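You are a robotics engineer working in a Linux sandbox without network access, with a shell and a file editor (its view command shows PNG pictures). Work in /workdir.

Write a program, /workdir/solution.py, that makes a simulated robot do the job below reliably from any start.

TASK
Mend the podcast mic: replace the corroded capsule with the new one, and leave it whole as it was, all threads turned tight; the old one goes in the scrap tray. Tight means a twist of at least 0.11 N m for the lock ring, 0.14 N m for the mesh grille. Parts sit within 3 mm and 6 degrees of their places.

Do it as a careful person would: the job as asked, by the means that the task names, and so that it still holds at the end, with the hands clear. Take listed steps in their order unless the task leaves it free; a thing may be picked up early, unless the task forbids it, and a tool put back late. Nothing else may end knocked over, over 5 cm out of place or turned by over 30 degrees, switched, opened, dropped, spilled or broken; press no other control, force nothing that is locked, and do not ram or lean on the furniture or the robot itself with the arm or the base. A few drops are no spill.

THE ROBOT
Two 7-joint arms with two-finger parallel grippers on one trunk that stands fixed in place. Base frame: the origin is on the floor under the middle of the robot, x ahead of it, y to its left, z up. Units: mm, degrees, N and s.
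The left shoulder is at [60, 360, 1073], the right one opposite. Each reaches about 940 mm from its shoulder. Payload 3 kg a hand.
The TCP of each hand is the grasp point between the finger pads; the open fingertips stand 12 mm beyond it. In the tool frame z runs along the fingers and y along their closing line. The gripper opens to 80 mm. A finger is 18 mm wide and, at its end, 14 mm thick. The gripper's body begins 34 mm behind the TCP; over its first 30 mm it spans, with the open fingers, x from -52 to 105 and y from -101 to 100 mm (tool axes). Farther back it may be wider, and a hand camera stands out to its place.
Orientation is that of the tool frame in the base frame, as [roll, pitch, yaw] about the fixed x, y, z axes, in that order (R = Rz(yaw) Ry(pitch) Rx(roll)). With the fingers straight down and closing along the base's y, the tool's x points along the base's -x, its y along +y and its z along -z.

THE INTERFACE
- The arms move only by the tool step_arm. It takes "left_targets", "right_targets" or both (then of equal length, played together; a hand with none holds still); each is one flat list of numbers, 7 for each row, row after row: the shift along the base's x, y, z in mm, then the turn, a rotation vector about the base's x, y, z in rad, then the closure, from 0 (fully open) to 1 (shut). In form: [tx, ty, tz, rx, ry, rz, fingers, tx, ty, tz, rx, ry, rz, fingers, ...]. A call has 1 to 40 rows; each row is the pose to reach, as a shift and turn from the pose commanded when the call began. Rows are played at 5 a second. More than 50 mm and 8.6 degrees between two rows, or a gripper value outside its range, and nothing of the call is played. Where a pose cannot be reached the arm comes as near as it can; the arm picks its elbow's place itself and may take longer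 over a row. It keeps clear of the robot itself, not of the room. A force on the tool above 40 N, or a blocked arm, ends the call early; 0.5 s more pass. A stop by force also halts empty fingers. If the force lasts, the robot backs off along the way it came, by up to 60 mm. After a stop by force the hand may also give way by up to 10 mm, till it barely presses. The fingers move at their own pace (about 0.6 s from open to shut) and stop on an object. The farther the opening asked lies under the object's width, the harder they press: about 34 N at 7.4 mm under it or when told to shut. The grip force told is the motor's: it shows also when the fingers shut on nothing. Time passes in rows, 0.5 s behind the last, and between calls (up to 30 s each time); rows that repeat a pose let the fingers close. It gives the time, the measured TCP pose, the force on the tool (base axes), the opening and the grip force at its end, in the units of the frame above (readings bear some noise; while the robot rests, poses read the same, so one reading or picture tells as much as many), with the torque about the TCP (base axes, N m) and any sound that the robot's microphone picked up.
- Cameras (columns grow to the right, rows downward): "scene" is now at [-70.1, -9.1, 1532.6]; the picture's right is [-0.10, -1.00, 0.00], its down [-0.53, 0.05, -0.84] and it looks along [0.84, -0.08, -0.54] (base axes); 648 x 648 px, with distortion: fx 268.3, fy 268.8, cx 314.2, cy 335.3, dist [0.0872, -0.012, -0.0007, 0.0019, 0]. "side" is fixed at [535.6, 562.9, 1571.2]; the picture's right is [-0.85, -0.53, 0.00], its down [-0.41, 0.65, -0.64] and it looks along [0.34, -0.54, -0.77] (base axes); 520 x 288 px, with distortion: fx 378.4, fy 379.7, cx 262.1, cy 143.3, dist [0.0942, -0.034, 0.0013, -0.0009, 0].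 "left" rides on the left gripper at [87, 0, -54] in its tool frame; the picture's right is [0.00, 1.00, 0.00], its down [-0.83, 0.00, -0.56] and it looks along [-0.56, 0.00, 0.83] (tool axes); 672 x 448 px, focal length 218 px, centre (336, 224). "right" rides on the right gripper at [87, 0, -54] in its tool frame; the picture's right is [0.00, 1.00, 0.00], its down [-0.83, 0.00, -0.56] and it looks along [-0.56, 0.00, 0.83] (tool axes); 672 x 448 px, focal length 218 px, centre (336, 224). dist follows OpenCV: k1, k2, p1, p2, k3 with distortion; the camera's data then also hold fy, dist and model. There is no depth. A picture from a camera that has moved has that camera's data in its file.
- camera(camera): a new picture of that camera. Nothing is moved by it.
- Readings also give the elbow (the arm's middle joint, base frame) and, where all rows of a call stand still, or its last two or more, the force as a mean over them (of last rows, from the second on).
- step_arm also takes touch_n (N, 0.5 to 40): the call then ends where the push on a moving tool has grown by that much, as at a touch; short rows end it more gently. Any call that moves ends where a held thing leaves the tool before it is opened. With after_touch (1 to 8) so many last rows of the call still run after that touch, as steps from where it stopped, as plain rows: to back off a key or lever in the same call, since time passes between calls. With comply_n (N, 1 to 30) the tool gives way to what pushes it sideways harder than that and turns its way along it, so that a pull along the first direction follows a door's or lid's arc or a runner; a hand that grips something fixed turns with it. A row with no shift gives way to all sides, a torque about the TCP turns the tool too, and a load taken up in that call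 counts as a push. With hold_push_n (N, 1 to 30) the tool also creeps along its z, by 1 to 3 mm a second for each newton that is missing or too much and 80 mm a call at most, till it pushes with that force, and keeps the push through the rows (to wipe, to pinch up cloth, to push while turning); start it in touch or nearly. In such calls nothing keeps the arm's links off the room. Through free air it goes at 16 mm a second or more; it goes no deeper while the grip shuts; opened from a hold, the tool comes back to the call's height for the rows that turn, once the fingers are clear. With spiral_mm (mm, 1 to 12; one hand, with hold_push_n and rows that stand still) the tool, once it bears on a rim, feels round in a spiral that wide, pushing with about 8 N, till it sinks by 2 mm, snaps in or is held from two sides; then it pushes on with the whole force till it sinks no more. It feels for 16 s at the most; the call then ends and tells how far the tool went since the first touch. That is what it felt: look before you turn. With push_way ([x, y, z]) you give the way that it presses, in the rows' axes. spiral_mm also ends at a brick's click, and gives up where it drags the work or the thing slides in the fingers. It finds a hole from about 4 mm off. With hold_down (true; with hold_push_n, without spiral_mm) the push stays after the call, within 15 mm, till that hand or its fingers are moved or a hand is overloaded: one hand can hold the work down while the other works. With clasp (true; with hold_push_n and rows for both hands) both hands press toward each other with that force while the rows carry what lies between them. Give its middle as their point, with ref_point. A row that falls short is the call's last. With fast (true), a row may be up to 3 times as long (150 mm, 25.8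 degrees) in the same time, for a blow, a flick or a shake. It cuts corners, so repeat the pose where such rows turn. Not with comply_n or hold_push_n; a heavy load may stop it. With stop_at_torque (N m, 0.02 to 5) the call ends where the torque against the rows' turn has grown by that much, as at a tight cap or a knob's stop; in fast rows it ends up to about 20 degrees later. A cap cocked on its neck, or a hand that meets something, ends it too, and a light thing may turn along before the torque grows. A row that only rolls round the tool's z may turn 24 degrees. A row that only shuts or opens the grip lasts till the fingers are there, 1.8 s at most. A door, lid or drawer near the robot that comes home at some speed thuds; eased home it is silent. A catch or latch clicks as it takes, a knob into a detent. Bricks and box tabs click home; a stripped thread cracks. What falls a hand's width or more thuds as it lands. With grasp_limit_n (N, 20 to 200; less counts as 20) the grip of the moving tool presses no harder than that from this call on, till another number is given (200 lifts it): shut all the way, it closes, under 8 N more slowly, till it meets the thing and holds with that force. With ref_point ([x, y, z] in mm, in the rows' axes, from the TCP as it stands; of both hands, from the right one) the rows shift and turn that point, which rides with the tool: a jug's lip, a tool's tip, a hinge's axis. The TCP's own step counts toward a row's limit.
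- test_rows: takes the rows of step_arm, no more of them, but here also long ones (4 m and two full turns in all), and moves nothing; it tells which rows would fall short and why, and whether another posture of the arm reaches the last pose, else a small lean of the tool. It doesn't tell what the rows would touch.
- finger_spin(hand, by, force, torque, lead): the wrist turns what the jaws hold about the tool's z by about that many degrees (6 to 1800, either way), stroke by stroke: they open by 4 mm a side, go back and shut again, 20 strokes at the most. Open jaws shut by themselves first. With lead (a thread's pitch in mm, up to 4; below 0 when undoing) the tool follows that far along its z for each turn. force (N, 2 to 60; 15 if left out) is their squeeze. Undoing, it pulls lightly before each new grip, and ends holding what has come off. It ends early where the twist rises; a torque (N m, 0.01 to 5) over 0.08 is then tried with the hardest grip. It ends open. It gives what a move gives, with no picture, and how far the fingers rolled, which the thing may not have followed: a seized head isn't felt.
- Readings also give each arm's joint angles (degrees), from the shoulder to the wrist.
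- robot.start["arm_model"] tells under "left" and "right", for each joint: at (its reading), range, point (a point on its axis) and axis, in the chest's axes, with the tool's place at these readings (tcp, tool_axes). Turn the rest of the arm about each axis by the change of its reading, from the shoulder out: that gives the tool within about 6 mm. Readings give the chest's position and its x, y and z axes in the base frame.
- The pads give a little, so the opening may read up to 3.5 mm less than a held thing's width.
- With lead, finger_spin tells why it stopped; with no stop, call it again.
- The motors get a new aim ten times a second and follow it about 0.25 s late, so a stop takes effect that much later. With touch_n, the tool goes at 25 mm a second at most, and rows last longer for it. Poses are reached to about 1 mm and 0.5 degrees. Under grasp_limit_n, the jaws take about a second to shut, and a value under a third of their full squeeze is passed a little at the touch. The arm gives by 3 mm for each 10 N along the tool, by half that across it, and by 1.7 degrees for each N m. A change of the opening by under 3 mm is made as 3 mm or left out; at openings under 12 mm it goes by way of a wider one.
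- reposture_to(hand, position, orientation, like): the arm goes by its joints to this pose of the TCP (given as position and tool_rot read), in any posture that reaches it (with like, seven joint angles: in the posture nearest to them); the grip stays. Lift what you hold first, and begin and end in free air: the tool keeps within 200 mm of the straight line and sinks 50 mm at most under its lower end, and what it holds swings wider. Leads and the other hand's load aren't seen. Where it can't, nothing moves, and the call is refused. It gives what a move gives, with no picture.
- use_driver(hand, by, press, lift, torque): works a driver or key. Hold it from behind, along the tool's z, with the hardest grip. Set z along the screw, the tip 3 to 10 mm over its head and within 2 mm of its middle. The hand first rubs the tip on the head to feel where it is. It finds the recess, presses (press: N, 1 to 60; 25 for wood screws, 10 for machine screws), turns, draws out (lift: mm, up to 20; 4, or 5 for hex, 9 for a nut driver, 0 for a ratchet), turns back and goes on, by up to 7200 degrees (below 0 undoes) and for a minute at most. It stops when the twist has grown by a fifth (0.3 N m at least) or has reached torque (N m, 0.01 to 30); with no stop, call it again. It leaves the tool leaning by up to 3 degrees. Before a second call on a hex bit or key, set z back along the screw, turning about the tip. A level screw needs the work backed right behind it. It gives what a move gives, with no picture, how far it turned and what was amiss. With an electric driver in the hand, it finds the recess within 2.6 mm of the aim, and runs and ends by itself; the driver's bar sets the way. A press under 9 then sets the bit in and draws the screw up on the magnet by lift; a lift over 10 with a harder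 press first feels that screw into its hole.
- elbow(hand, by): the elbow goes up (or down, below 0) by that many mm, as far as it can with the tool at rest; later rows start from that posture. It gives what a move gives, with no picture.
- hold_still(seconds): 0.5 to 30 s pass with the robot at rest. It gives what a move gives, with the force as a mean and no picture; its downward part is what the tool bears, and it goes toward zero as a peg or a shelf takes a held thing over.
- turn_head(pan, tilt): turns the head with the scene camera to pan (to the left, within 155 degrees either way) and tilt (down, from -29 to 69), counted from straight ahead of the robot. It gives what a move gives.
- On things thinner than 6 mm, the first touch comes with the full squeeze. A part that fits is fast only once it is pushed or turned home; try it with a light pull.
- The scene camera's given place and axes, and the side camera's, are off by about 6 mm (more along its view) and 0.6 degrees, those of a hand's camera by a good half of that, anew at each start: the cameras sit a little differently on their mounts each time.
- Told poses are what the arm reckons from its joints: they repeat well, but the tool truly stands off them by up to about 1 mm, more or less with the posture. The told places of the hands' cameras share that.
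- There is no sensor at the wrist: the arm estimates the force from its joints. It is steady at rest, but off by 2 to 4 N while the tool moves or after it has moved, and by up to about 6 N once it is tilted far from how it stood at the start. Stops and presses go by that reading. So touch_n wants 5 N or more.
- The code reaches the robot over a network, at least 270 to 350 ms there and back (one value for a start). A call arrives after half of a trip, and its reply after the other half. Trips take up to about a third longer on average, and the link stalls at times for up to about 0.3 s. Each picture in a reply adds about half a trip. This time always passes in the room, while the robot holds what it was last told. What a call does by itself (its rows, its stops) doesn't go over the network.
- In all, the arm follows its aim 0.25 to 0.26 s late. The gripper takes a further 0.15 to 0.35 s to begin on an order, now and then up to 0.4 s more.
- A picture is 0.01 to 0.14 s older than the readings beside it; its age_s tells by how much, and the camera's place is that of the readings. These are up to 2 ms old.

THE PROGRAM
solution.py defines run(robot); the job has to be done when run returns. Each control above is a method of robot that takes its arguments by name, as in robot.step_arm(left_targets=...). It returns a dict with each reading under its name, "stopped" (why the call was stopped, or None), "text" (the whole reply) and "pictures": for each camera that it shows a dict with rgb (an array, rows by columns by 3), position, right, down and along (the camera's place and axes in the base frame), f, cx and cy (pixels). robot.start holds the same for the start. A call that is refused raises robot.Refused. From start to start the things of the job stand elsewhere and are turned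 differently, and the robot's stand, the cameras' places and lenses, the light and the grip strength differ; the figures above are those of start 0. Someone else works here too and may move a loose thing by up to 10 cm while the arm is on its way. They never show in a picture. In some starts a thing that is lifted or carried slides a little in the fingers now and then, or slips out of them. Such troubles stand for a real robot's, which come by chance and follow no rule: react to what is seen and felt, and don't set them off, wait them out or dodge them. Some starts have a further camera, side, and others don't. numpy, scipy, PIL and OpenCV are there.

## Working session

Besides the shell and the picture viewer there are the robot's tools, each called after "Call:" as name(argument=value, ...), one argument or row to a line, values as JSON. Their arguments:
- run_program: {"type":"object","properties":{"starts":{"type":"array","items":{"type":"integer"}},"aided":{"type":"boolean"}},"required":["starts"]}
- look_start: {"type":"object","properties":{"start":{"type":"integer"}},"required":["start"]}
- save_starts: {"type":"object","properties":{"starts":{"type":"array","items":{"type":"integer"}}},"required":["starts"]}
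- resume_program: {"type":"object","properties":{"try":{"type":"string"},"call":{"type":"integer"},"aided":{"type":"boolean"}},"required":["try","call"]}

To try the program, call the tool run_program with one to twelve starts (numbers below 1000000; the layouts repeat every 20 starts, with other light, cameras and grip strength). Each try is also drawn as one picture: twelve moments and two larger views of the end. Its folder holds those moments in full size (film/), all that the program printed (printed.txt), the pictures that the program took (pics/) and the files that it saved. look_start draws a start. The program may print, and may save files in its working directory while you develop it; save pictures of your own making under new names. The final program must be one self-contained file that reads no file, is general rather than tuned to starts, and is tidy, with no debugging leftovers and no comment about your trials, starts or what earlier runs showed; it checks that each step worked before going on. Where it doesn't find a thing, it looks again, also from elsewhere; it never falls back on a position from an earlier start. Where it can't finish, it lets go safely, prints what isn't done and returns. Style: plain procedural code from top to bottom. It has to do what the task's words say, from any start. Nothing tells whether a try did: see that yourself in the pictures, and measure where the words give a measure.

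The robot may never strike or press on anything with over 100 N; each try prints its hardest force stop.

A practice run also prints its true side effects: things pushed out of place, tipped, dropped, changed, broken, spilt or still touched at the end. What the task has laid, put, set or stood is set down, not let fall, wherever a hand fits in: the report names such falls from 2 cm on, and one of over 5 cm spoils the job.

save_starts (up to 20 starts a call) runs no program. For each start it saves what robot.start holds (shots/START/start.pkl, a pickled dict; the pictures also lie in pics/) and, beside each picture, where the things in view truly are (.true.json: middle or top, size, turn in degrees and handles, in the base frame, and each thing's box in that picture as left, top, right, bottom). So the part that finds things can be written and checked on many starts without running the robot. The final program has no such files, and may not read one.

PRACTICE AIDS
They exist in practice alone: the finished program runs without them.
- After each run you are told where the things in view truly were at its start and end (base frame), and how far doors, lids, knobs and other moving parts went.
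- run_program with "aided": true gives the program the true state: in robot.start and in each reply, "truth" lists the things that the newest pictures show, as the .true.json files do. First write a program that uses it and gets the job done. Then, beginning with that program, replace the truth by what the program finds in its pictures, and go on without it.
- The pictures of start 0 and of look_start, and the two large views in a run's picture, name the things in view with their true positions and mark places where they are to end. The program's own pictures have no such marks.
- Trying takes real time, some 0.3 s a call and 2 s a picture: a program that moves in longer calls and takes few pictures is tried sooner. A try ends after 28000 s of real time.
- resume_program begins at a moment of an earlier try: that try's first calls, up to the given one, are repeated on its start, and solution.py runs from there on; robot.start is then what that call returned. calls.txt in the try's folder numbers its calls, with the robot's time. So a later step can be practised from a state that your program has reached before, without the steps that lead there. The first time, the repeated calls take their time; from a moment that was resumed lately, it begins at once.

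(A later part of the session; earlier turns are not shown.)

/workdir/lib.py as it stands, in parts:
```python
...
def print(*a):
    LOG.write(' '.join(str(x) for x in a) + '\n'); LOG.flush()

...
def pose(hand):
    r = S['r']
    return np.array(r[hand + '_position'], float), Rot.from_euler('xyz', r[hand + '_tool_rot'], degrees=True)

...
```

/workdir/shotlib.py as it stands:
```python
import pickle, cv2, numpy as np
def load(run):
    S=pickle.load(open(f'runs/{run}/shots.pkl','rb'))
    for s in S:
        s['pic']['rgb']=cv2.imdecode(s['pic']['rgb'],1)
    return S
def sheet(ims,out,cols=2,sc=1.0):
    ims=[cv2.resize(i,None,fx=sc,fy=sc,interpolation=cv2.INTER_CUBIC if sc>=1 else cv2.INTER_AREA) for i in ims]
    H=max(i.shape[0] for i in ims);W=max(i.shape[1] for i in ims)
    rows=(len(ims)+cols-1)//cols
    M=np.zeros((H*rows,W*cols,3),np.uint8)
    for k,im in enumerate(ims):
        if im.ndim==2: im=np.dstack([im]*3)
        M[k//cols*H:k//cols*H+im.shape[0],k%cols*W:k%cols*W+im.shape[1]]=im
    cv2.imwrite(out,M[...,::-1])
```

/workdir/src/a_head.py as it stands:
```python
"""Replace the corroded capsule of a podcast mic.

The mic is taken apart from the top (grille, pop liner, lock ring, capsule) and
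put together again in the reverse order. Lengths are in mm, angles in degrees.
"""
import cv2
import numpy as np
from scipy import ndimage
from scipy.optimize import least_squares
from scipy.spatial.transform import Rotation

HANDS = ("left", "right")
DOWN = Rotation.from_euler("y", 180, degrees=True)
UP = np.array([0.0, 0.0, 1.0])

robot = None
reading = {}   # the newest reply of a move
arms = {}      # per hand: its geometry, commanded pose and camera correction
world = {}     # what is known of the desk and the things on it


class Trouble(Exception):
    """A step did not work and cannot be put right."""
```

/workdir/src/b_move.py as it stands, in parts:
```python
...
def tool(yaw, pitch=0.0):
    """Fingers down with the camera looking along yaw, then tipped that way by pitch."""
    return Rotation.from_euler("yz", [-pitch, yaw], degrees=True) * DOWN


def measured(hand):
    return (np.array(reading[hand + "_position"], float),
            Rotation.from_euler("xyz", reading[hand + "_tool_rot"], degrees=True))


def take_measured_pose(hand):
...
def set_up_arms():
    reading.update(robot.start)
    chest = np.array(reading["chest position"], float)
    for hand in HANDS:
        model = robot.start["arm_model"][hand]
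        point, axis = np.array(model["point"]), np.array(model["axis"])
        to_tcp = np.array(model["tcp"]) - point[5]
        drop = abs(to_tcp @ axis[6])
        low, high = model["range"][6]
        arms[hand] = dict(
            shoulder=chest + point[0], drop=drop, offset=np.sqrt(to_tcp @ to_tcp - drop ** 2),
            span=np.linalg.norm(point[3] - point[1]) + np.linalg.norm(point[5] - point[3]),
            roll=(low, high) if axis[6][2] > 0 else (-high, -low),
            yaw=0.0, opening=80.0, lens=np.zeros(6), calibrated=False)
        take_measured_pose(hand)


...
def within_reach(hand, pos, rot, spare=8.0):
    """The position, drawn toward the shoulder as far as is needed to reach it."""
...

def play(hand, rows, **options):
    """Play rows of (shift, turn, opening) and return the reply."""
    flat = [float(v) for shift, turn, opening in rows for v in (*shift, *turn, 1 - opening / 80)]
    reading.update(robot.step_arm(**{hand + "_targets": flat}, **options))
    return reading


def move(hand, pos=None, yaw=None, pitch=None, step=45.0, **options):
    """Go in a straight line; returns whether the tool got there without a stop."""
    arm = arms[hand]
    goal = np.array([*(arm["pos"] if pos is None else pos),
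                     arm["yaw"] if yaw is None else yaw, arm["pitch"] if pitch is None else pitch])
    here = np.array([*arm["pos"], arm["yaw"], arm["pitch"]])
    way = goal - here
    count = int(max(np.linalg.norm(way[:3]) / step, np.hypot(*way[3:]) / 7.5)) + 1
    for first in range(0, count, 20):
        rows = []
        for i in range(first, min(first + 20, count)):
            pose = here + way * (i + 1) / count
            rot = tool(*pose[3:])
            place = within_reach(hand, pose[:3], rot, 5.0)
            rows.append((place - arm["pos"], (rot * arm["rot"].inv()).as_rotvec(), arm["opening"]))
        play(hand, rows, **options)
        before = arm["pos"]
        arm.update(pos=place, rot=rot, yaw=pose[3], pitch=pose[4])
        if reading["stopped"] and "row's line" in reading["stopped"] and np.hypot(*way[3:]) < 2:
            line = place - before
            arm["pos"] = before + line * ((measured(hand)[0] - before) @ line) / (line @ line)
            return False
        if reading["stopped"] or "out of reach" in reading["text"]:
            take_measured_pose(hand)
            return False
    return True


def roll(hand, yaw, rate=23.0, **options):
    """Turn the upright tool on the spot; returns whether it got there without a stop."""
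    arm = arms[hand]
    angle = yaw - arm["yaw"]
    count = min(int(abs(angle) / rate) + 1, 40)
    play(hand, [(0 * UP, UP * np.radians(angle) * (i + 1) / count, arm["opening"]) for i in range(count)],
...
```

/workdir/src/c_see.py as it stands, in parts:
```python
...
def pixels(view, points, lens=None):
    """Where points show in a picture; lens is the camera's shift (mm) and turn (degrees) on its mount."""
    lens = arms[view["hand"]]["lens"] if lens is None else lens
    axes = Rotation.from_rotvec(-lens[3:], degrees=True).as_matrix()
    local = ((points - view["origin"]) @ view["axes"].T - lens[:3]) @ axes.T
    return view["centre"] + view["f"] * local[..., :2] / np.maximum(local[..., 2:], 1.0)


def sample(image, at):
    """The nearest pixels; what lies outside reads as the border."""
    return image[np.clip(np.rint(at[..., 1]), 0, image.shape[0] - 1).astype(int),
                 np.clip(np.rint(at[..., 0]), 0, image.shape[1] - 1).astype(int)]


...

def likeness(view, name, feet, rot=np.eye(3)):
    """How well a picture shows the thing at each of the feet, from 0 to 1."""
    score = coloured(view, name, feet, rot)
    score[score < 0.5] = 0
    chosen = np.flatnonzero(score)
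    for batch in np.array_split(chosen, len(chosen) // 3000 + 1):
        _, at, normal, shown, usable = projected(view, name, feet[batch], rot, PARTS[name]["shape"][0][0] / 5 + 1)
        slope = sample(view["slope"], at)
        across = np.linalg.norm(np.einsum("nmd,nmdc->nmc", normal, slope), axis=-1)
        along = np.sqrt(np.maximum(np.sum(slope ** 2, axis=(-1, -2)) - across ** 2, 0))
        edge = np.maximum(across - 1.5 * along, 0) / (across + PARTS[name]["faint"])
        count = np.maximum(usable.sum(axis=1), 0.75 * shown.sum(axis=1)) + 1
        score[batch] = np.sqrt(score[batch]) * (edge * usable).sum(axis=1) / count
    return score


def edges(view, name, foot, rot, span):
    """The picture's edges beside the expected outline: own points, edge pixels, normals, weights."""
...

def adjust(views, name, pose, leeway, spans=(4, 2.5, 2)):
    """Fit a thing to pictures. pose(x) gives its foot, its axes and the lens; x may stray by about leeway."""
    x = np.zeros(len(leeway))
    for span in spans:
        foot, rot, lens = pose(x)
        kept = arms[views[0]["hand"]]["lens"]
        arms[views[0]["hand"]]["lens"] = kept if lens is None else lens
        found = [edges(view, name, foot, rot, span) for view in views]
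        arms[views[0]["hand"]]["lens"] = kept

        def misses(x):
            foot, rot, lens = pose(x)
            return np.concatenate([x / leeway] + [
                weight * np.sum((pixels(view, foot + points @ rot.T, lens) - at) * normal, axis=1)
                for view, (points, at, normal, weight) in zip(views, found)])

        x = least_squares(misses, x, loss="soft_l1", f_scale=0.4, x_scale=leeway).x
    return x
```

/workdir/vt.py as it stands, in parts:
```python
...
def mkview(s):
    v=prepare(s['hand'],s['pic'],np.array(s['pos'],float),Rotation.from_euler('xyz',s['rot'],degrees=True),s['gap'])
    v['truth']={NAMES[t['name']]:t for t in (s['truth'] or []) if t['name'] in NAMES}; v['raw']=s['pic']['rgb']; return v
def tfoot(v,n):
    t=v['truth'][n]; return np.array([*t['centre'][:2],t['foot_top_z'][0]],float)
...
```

View /workdir/pics/a.png

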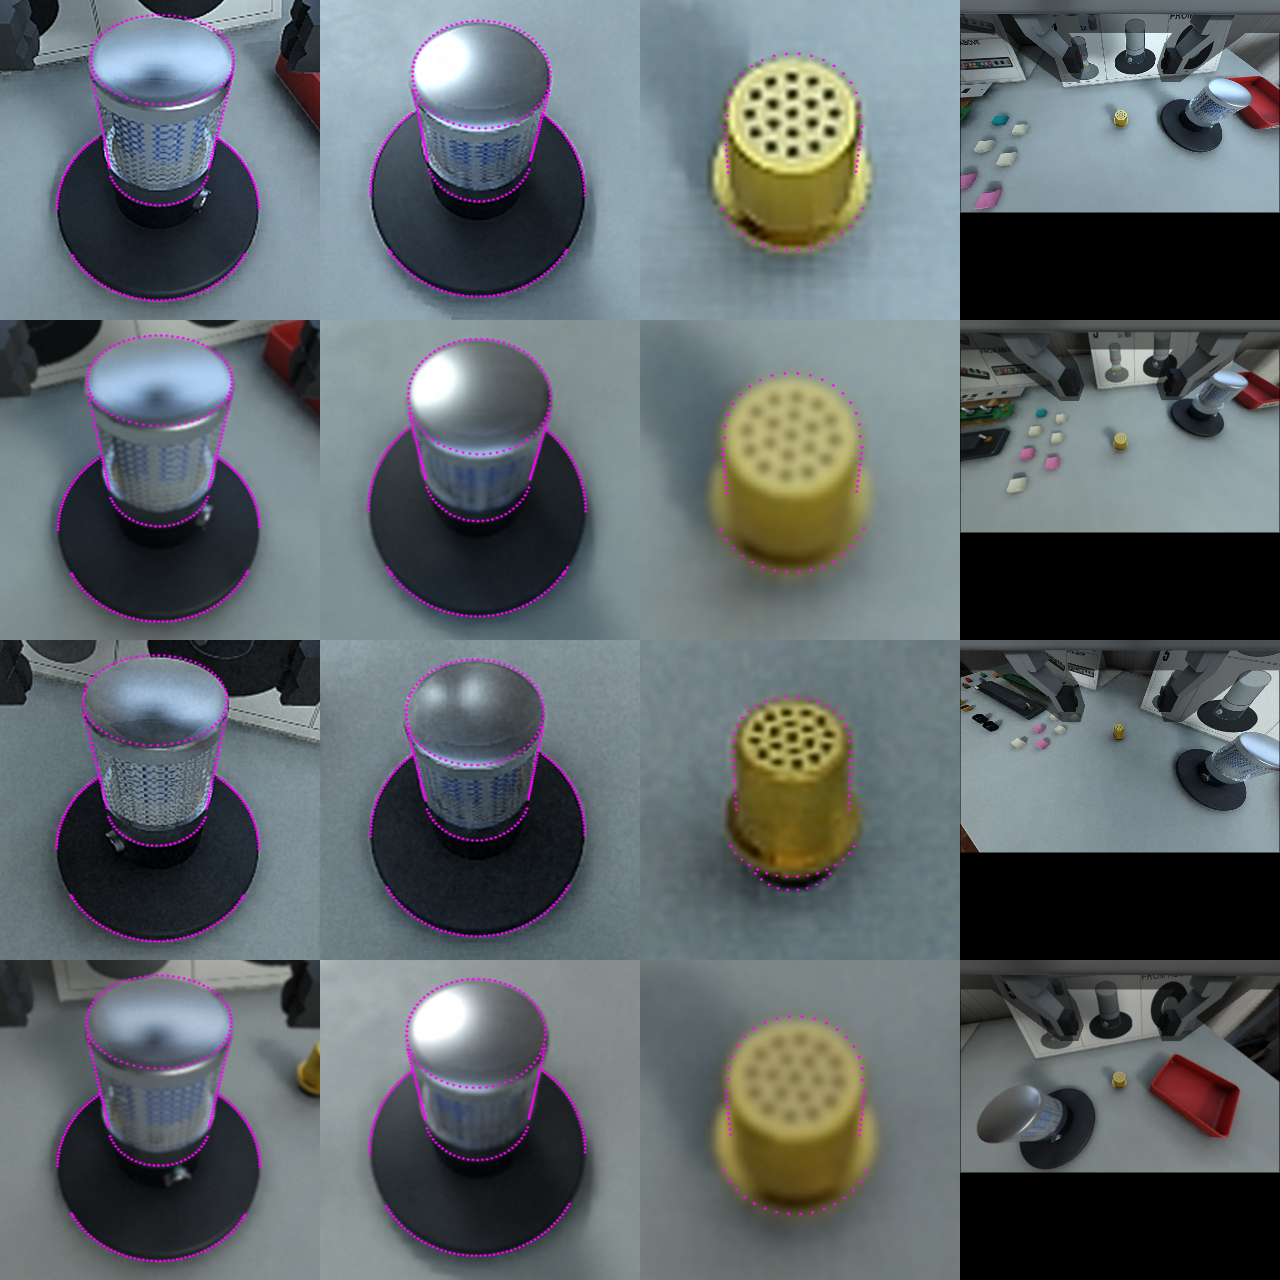

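```bash
cd /workdir; python3 - <<'E'
s=open('src/c_see.py').read()
i=s.index('def adjust(')
s=s[:i]+'''def solve(sightings, pose, leeway):
    """Fit (view, edges) pairs. pose(x) gives the thing's foot, its axes and the lens; x may stray by about leeway."""
    leeway = np.array(leeway, float)

    def misses(x):
        foot, rot, lens = pose(x)
        return np.concatenate([0.3 * x / leeway] + [
            weight * np.sum((pixels(view, foot + points @ rot.T, lens) - at) * normal, axis=1)
            for view, (points, at, normal, weight) in sightings])

    return least_squares(misses, 0 * leeway, loss="soft_l1", f_scale=0.4, x_scale=leeway).x


def refine(view, name, pose, leeway):
    x = np.zeros(len(leeway))
    for span in (4, 2.5, 2):
        x = solve([(view, edges(view, name, *pose(x)[:2], span))], pose, leeway)
    return x


def grid(centre, radius, spacing):
    steps = np.arange(-int(radius / spacing), int(radius / spacing) + 1) * spacing
    shifts = np.stack(np.meshgrid(steps, steps, 0.0), axis=-1).reshape(-1, 3)
    return centre + shifts[np.linalg.norm(shifts, axis=1) <= radius]


def locate(view, name, near, radius):
    """Where a thing stands upright within a radius of a place, or None."""
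    feet = grid(near, radius, np.linalg.norm(near - view["origin"]) / 130)
    score = likeness(view, name, feet)
    foot = feet[np.argmax(score)]
    if score.max() > 0.5 * PARTS[name]["sure"]:
        foot = foot + [*refine(view, name, lambda x: (foot + [*x, 0], UPRIGHT, None), [3, 3]), 0]
        if likeness(view, name, foot[None])[0] > PARTS[name]["sure"]:
            return foot
    return None


def on_plane(view, at, height):
    """Where the rays of pixels meet a level plane."""
    lens = arms[view["hand"]]["lens"]
    rays = np.c_[(at - view["centre"]) / view["f"], np.ones(len(at))]
    rays = Rotation.from_rotvec(lens[3:], degrees=True).apply(rays) @ view["axes"]
    origin = view["origin"] + lens[:3] @ view["axes"]
    return (origin + rays * (height - origin[2]) / np.minimum(rays[:, 2:], -0.05))[:, :2]


def locate_tray(view):
    """The corners of the red tray's footprint, or None unless all of it shows."""
    red = (view["is"]["red"] & view["clear"]).astype(np.uint8)
    red = cv2.morphologyEx(red, cv2.MORPH_OPEN, np.ones((2, 2)), anchor=(0, 0))
    count, labels, stats, _ = cv2.connectedComponentsWithStats(cv2.dilate(red, np.ones((5, 5))))
    for label in 1 + np.argsort(-stats[1:, cv2.CC_STAT_AREA])[:4]:
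        hull = cv2.convexHull(np.argwhere((labels == label) & (red > 0))[:, ::-1].astype(np.float32))[:, 0]
        if len(hull) < 4:
            continue
        low, high = (on_plane(view, hull, world["desk"] + z).astype(np.float32) for z in (4, TRAY_HEIGHT))
        area, shared = cv2.intersectConvexConvex(low, high)
        if area > 0.8 * np.prod(TRAY_SIZE):
            box = cv2.minAreaRect(shared)
            if np.abs(np.sort(box[1]) - TRAY_SIZE).max() < 14:
                return cv2.boxPoints(box).astype(float)
    return None


def map_bare_desk(view):
    """Mark the cells that this picture shows as plain desk joined to the desk round the mic."""
    rough = cv2.GaussianBlur(view["slope"].reshape(*view["clear"].shape, 6)[..., 1::3], (0, 0), 0.8)
    plain = view["clear"] & view["is"]["desk"] & (np.linalg.norm(rough, axis=2) < 0.014)
    labels, _ = ndimage.label(ndimage.binary_opening(plain, np.ones((5, 5))))
    cells = sample(labels, pixels(view, np.dstack([CELLS, np.full(CELLS.shape[:2], world["desk"])])))
    round_mic = cells[(cells > 0) & (np.linalg.norm(CELLS - things["mic"][:2], axis=2) < 150)]
    if len(round_mic):
        world["bare"] |= cells == np.bincount(round_mic).argmax()
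'''
s=s.replace('rot=np.eye(3)','rot=UPRIGHT')
open('src/c_see.py','w').write(s)
s=open('src/a_head.py').read()
s=s.replace('''UP = np.array([0.0, 0.0, 1.0])
''','''UP = np.array([0.0, 0.0, 1.0])
UPRIGHT = np.eye(3)
CELL = 5.0
CELLS = np.stack(np.meshgrid(np.arange(300, 1200, CELL), np.arange(-700, 850, CELL), indexing="ij"), axis=-1)
''').replace('''world = {}     # what is known of the desk and the things on it
''','''world = {}     # the desk's height and map, the tray, the parts that are on the mic
things = {}    # the foot of each thing that stands on the desk
''')
open('src/a_head.py','w').write(s)
E
cat > src/a_parts.py <<'E'
TRAY_SIZE, TRAY_HEIGHT, TRAY_FLOOR = np.array([100.0, 120.0]), 28.0, 4.0
CAPSULE = dict(shape=[(11, 12, 34), (13.5, 10, 12), (9, 0, 10)], rims=[(9, 0, "near"), (13.5, 10, "near"), (10.5, 34, "far")],
               radius=13.5, height=34, seat=46, grip=28, gap=21.9, faint=0.04, sure=0.3)
PARTS = {
    "mic": dict(shape=[(55, 3, 10), (24, 10, 98)], rims=[(55, 3, "near"), (55, 10, "far")], skin=("black", 42, 10, 10), radius=55, height=12, faint=0.06, sure=0.3),
    "grille": dict(shape=[(23.5, 0, 58)], rims=[(24, 0, "near"), (23, 58, "all")], skin=("silver", 23, 10, 50),
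                   radius=24, height=60, seat=38, grip=58.5, gap=46.2, faint=0.02, sure=0.25),
    "liner": dict(shape=[(18.5, 0, 27)], rims=[(18.5, 0, "near"), (18, 27.5, "far")], skin=("blue", 18.5, 8, 26),
                  radius=18.5, height=28, seat=62, grip=19, gap=36.8, faint=0.04, sure=0.3),
    "ring": dict(shape=[(18.4, 0, 14)], rims=[(18.4, 0, "near"), (18.4, 14, "all"), (11.6, 14, "all")], skin=("silver", 15, 14, 14),
                 radius=18.5, height=14, seat=48, grip=14.5, gap=35.4, faint=0.025, sure=0.3),
    "old": dict(CAPSULE, skin=("brown", 11, 15, 30)),
    "new": dict(CAPSULE, skin=("gold", 11, 15, 30)),
}
E
cat > t2.py <<'E'
from vt import *
ims=[]
for st in (0,6,7,10):
    for h in HANDS: arms[h]['lens']=np.zeros(6)
    V=[mkview(s) for s in load(f'019_start{st}')]
    world['desk']=740.; things['mic']=tfoot(V[2],'mic'); world['bare']=np.zeros(CELLS.shape[:2],bool)
    T=[v for v in V if 'tray' in v['truth']][0]['truth']['tray']['centre']
    for v in V:
        t=locate_tray(v); print(None if t is None else ((t.mean(0)-T[:2]).round(0).tolist(),np.linalg.norm(t-np.roll(t,1,0),axis=1)[:2].round().tolist()),end=' ')
    print()
    for v in V[:2]: map_bare_desk(v)
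    a=world['bare'].copy()
    for v in V[2:7]: map_bare_desk(v)
    ims.append((a*120+world['bare']*120).astype(np.uint8)[::-1,::-1])
    for v in V[:3]:
        t0=time.time(); f=locate(v,'new',things['mic'],350); print('  new',None if f is None else ((f-tfoot(V[7],'new')).round(1),likeness(v,'new',f[None]).round(2)),round(time.time()-t0,2))
sheet(ims,'pics/a.png',2,2)
E
python3 t2.py
```

```text
([-2.0, -4.0], [113.0, 94.0]) ([-6.0, 1.0], [95.0, 108.0]) ([1.0, -3.0], [96.0, 117.0]) ([-1.0, 1.0], [98.0, 119.0]) None None None None 
  new (array([ 5.5, -2.6,  0. ]), array([0.41])) 0.09
  new (array([-1. , -0.8,  0. ]), array([0.52])) 0.05
  new (array([ 4.1, -1.3,  0. ]), array([0.56])) 0.21
None ([-4.0, -3.0], [112.0, 97.0]) ([-5.0, -4.0], [120.0, 95.0]) None None None None None 
  new (array([-4.4, -1.2,  0. ]), array([0.39])) 0.05
  new (array([-0.4, -0.1,  0. ]), array([0.5])) 0.06
  new (array([-4.6,  4. ,  0. ]), array([0.58])) 0.17
([-8.0, 2.0], [114.0, 91.0]) ([1.0, 2.0], [97.0, 114.0]) ([1.0, 2.0], [96.0, 118.0]) ([-2.0, -2.0], [98.0, 117.0]) None None None None 
  new (array([-3.9,  0.9,  0. ]), array([0.45])) 0.05
  new (array([7.4, 6.9, 0. ]), array([0.51])) 0.06
  new (array([3.6, 6.9, 0. ]), array([0.54])) 0.19
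([-2.0, 1.0], [116.0, 92.0]) ([-5.0, -7.0], [115.0, 96.0]) ([-1.0, -1.0], [118.0, 95.0]) ([3.0, -5.0], [117.0, 97.0]) ([-0.0, -2.0], [112.0, 95.0]) None None ([-1.0, -0.0], [119.0, 96.0]) 
  new (array([1., 1., 0.]), array([0.41])) 0.07
  new (array([-2.7, -4.7,  0. ]), array([0.42])) 0.05
  new (array([0.3, 0.7, 0. ]), array([0.42])) 0.15
```

View /workdir/pics/a.png

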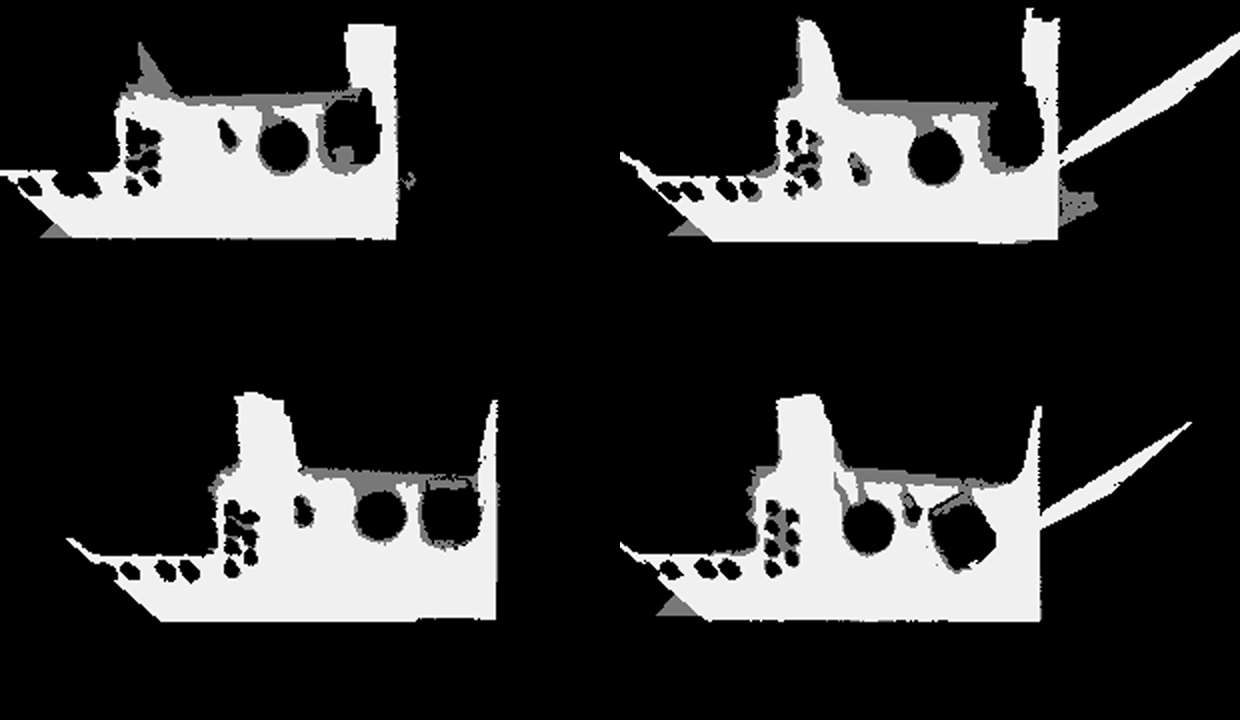

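```bash
cd /workdir; python3 - <<'E'
s=open('src/b_move.py').read()
i=s.index('def play(')
s=s[:i]+'''def play(hand, rows, **options):
    """Play rows of (shift, turn, opening); returns whether they ran to their end."""
    flat = [float(v) for shift, turn, opening in rows for v in (*shift, *turn, 1 - opening / 80)]
    reading.update(robot.step_arm(**{hand + "_targets": flat}, **options))
    held = arms[hand]["held"]
    if held and not gripping(hand, held):
        arms[hand]["held"] = None
        take_measured_pose(hand)
        raise Slipped(f"the {LABELS[held]} slipped out of the fingers")
    return not reading["stopped"] and "out of reach" not in reading["text"]


def gripping(hand, name):
    return abs(reading[hand + "_finger_gap"] - PARTS[name]["gap"]) < 4


def pose_of(hand):
    return np.array([*arms[hand]["pos"], arms[hand]["yaw"], arms[hand]["pitch"]])


def follow(hand, poses, step=40.0, **options):
    """Go through poses of (x, y, z, yaw, pitch) in straight lines; returns whether nothing stopped the tool."""
    arm = arms[hand]
    path = [pose_of(hand)]
    for pose in poses:
        way = pose - path[-1]
        count = int(max(np.linalg.norm(way[:3]) / step, np.hypot(*way[3:]) / 7.5)) + 1
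        path += list(np.linspace(path[-1], pose, count + 1)[1:])
    for first in range(1, len(path), 20):
        rows = []
        for pose in path[first:first + 20]:
            rot = tool(*pose[3:])
            pos = within_reach(hand, pose[:3], rot, 5.0)
            rows.append((pos - arm["pos"], (rot * arm["rot"].inv()).as_rotvec(), arm["opening"]))
        if not play(hand, rows, **options):
            take_measured_pose(hand)
            return False
        arm.update(pos=pos, rot=rot, yaw=pose[3], pitch=pose[4])
    return True


def move(hand, pos, yaw=None, pitch=None, **options):
    arm = arms[hand]
    goal = [*pos, arm["yaw"] if yaw is None else yaw, arm["pitch"] if pitch is None else pitch]
    return follow(hand, [np.array(goal)], **options)


def rise(hand, by, **options):
    return move(hand, arms[hand]["pos"] + by * UP, **options)


def settle(hand, pos, yaw=None, pitch=None):
    """Make a short move, then take out what the arm falls short by."""
    move(hand, pos, yaw, pitch)
    for _ in range(3):
        miss = pos - measured(hand)[0]
        if np.linalg.norm(miss[:2]) < 0.25 or np.linalg.norm(miss) > 3:
            break
        move(hand, arms[hand]["pos"] + 0.8 * miss * [1, 1, 0])


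def lower(hand, by, speed=8.0, force=6.0):
    """Go down until the tool touches; returns the height at which it barely presses, or None."""
    free = reading[hand + "_ft_force"][2]
    aim = pose_of(hand)
    if rise(hand, -by, step=speed / 5, touch_n=force):
        return None
    aim[2] = arms[hand]["pos"][2]
    follow(hand, [aim])
    return measured(hand)[0][2]


def twist(hand, angle, rate=23.0, climb=0.0, **options):
    """Turn the upright tool about its axis while it climbs; returns the angle that it made."""
    arm = arms[hand]
    count = min(int(abs(angle) / rate) + 1, 40)
    joint, yaw = reading[hand + "_joint angles"][6], arm["yaw"]
    rows = [(UP * climb * k, UP * np.radians(angle) * k, arm["opening"]) for k in np.arange(1, count + 1) / count]
    if play(hand, rows, **options):
        arm.update(pos=arm["pos"] + climb * UP, yaw=yaw + angle,
                   rot=Rotation.from_euler("z", angle, degrees=True) * arm["rot"])
        return angle
    arm["yaw"] += arm["sense"] * (reading[hand + "_joint angles"][6] - joint)
    take_measured_pose(hand)
    return arm["yaw"] - yaw


def jaws(hand, opening, force=None):
    """Open to a width, or shut (0) with a force."""
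    arms[hand].update(opening=opening, held=None)
    play(hand, [(0 * UP, 0 * UP, opening)], **({} if force is None else {"grasp_limit_n": force}))
'''
s=s.replace('''            roll=(low, high) if axis[6][2] > 0 else (-high, -low),
            yaw=0.0, opening=80.0, lens=np.zeros(6), calibrated=False)''','''            sense=np.sign(axis[6][2]), roll=np.sort(np.sign(axis[6][2]) * np.array(model["range"][6])),
            yaw=0.0, opening=80.0, held=None, lens=np.zeros(6), calibrated=False)''').replace('''        low, high = model["range"][6]
''','')
open('src/b_move.py','w').write(s)
s=open('src/a_head.py').read()
s+='''

class Slipped(Trouble):
    """A part has left the fingers."""
'''
open('src/a_head.py','w').write(s)
E
python3 -c "
import pickle,numpy as np
s=pickle.load(open('shots/0/start.pkl','rb'))
for h in ('left','right'):
    m=s['arm_model'][h]; print(m['range'],m['axis'][6],m['at'])
"; grep -h "STOP\|stopped" runs/01[2-8]_start3/printed.txt | cut -c1-330 | head -12; cat runs/019_start0/log.txt | cut -c1-200 | head -20
```

```text
[[-164.0, 164.0], [-99.0, 99.0], [-164.0, 164.0], [6.0, 174.0], [-164.0, 164.0], [-33.0, 179.0], [-209.0, 119.0]] [-0.0021, 0.0001, 1.0] [5.86, -20.54, 6.18, 150.96, 2.83, 49.38, 9.81]
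[[-164.0, 164.0], [-99.0, 99.0], [-164.0, 164.0], [6.0, 174.0], [-164.0, 164.0], [-33.0, 179.0], [-209.0, 119.0]] [-0.0018, 0.0006, -1.0] [27.34, 3.98, 4.82, 126.64, -0.33, 49.46, 32.33]
#1 1.5 move<<module><_run_code l [599.8, 281.1, 979.4] [-179.8, 14.6, -180.0] F [-2.0, -0.1, 0.4] Mz 0.0 gap 80.0 0.2 j 5 136 12  
#2 3.0 move<<module><_run_code r [600.1, -78.8, 980.2] [180.0, 15.0, -180.0] F [-0.6, -1.6, 0.5] Mz 0.0 gap 80.0 0.0 j 1 122 38  
#3 cam0 l _run_code<_run_module_as_main {'ring': [829, 137, 795, -48, 0]}
#4 cam1 r _run_code<_run_module_as_main 
#5 7.4 move<<module><_run_code r [450.6, -419.4, 1030.1] [180.0, 0.2, 179.9] F [0.4, 0.0, -0.1] Mz -0.1 gap 80.0 0.1 j -16 149 -2  
#6 9.9 move<<module><_run_code l [824.7, 137.7, 928.8] [-179.9, -0.1, 163.9] F [1.2, -0.1, -0.5] Mz -0.0 gap 80.0 0.1 j 8 44 2  
#7 cam2 l _run_code<_run_module_as_main 
#8 12.8 roll<<module><_run_code l [825.2, 138.2, 930.2] [-179.9, -0.1, -6.4] F [0.6, -1.2, -0.1] Mz -0.0 gap 80.0 0.1 j 28 43 -162  
#9 14.0 move<<module><_run_code l [827.1, 137.3, 889.6] [-179.9, 0.0, -6.3] F [-0.6, -1.2, -0.7] Mz 0.1 gap 80.0 0.0 j 27 43 -162  
#10 cam3 l _run_code<_run_module_as_main 
#11 16.2 roll<<module><_run_code l [827.1, 136.8, 890.1] [179.9, 0.2, 84.2] F [0.6, -1.0, 0.2] Mz 0.0 gap 80.0 0.1 j 15 44 -75  
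#12 17.4 move<<module><_run_code l [827.6, 137.0, 850.4] [179.9, 0.2, 83.7] F [0.7, -0.1, -1.5] Mz -0.0 gap 80.0 0.0 j 15 44 -75  
#13 cam4 l _run_code<_run_module_as_main 
#14 20.3 roll<<module><_run_code l [827.4, 137.7, 850.2] [-179.8, -0.1, -110.9] F [0.8, -0.8, 0.2] Mz 0.1 gap 80.0 0.1 j -6 44 83  
#15 21.4 move<<module><_run_code l [827.1, 137.4, 889.7] [-179.8, 0.0, -111.4] F [0.7, -0.6, -0.2] Mz -0.0 gap 80.0 0.1 j -6 45 82  
#16 cam5 l _run_code<_run_module_as_main 
#17 23.7 roll<<module><_run_code l [827.2, 137.5, 889.9] [-180.0, 0.0, 163.8] F [0.0, -0.9, -0.5] Mz -0.1 gap 80.0 0.0 j 4 44 1  
#18 24.9 move<<module><_run_code l [827.6, 137.4, 849.7] [-180.0, 0.0, 164.0] F [0.6, -0.7, 0.7] Mz -0.0 gap 80.0 0.1 j 4 44 1  
#19 cam6 l _run_code<_run_module_as_main 
#20 26.5 move<<module><_run_code l [826.8, 137.6, 879.3] [-180.0, 0.0, 164.0] F [1.1, -0.3, -0.2] Mz -0.0 gap 80.0 0.1 j 4 44 1  
```

```bash
cd /workdir; grep -rh "stopped in row" runs/*/printed.txt runs/*/calls.txt 2>/dev/null | sed 's/[0-9.-]\+/N/g' | cut -c1-400 | sort | uniq -c | sort -rn | head -12; grep -n "touch" runs/014_start3/printed.txt | head -8 | cut -c1-400; cat lib.py | head -60
```

```text
      2 [N] go [N N N] l p=[N, N, N] r=[N, N, N] F=[N, N, N] M=[N, N, N] gap=N g=N ['stopped in row N (left hand): the force on the tool changed by as much as was asked; the commanded pose now li']
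      1 [N] go [N N N] l p=[N, N, N] r=[N, N, N] F=[N, N, N] M=[N, N, N] gap=N g=N stop=stopped in row N (left hand): the force on the tool passed its limit at N N (the readings are from after the stop); the commanded pose is now the measured one ['stops so far: N, the hardest at N N', 'stopped in row N (left hand): the force on the tool passed its limit at N N (the readings are from after the stop); the 
      1 [N] go [N N N] l p=[N, N, N] r=[N, N, N] F=[N, N, N] M=[N, N, N] gap=N g=N stop=stopped in row N (left hand): the force on the tool changed by as much as was asked; the commanded pose now lies on the row's line, as far along as the tool got ["stopped in row N (left hand): the force on the tool changed by as much as was asked; the commanded pose now lies on the row's line, as far along as the tool 
import numpy as np
from scipy.spatial.transform import Rotation as Rot

DOWN = Rot.from_euler('xyz', [180, 0, 180], degrees=True)
S = {}
LOG = open('log.txt', 'w')
def print(*a):
    LOG.write(' '.join(str(x) for x in a) + '\n'); LOG.flush()

def note(r):
    S['r'] = r
    return r

KNOWN = ('time_s', 'left_', 'right_', 'chest', 'head', 'left joints', 'right joints')
def show(tag, r, hand):
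    extra = [l for l in r['text'].split('\n') if not l.startswith(KNOWN)]
    print(f"[{r['time_s']}] {tag} {hand[0]} p={r[hand+'_position']} F={r[hand+'_ft_force']} M={r[hand+'_moment']} gap={r[hand+'_finger_gap']} g={r[hand+'_grasp_force']} {[e[:110] for e in extra if 'stops so' not in e]}")

def pose(hand):
    r = S['r']
    return np.array(r[hand + '_position'], float), Rot.from_euler('xyz', r[hand + '_tool_rot'], degrees=True)

def init(robot):
    S['robot'] = robot
    note(robot.start)
    for h in ('left', 'right'):
        S[h] = list(pose(h)) + [0.0]

def tool(yaw=0, pitch=0):
    """Fingers down, turned by yaw, tipped forward by pitch."""
    return Rot.from_euler('z', yaw, degrees=True) * Rot.from_euler('y', -pitch, degrees=True) * DOWN

def go(hand, p=None, R=None, grip=None, step=40.0, turn=7.5, hold=0, **kw):
    p0, R0 = pose(hand)
    p = p0 if p is None else np.array(p, float)
    R = R0 if R is None else R
    if grip is not None:
        S[hand][2] = grip
    g = S[hand][2]
    d = p - p0
    w = (R * R0.inv()).as_rotvec()
    n = int(max(1, np.ceil(np.linalg.norm(d) / step), np.ceil(np.degrees(np.linalg.norm(w)) / turn)))
    rows = []
    for i in list(range(1, n + 1)) + [n] * hold:
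        rows += list(d * i / n) + list(w * i / n) + [g]
    r = note(S['robot'].step_arm(**{hand + '_targets': [float(v) for v in rows]}, **kw))
    show('go %s' % np.round(p, 1), r, hand)
    return r

def truth(name, cam='left', only=''):
    r = S['robot'].camera(camera=cam)
    out = None
    for t in r['truth']:
        if any(o in t['name'] for o in only.split(',')) and 'key' not in t['name'] and 'knob' not in t['name'] and 'leaf' not in t['name'] and 'scrap' not in t['name']:
            print('    ', t['name'], t.get('centre'), t['size'], t['yaw'], t.get('tilt'), t.get('foot_top_z'))
        if t['name'] == name:
            out = t
    return out

def spin(hand, **kw):
```

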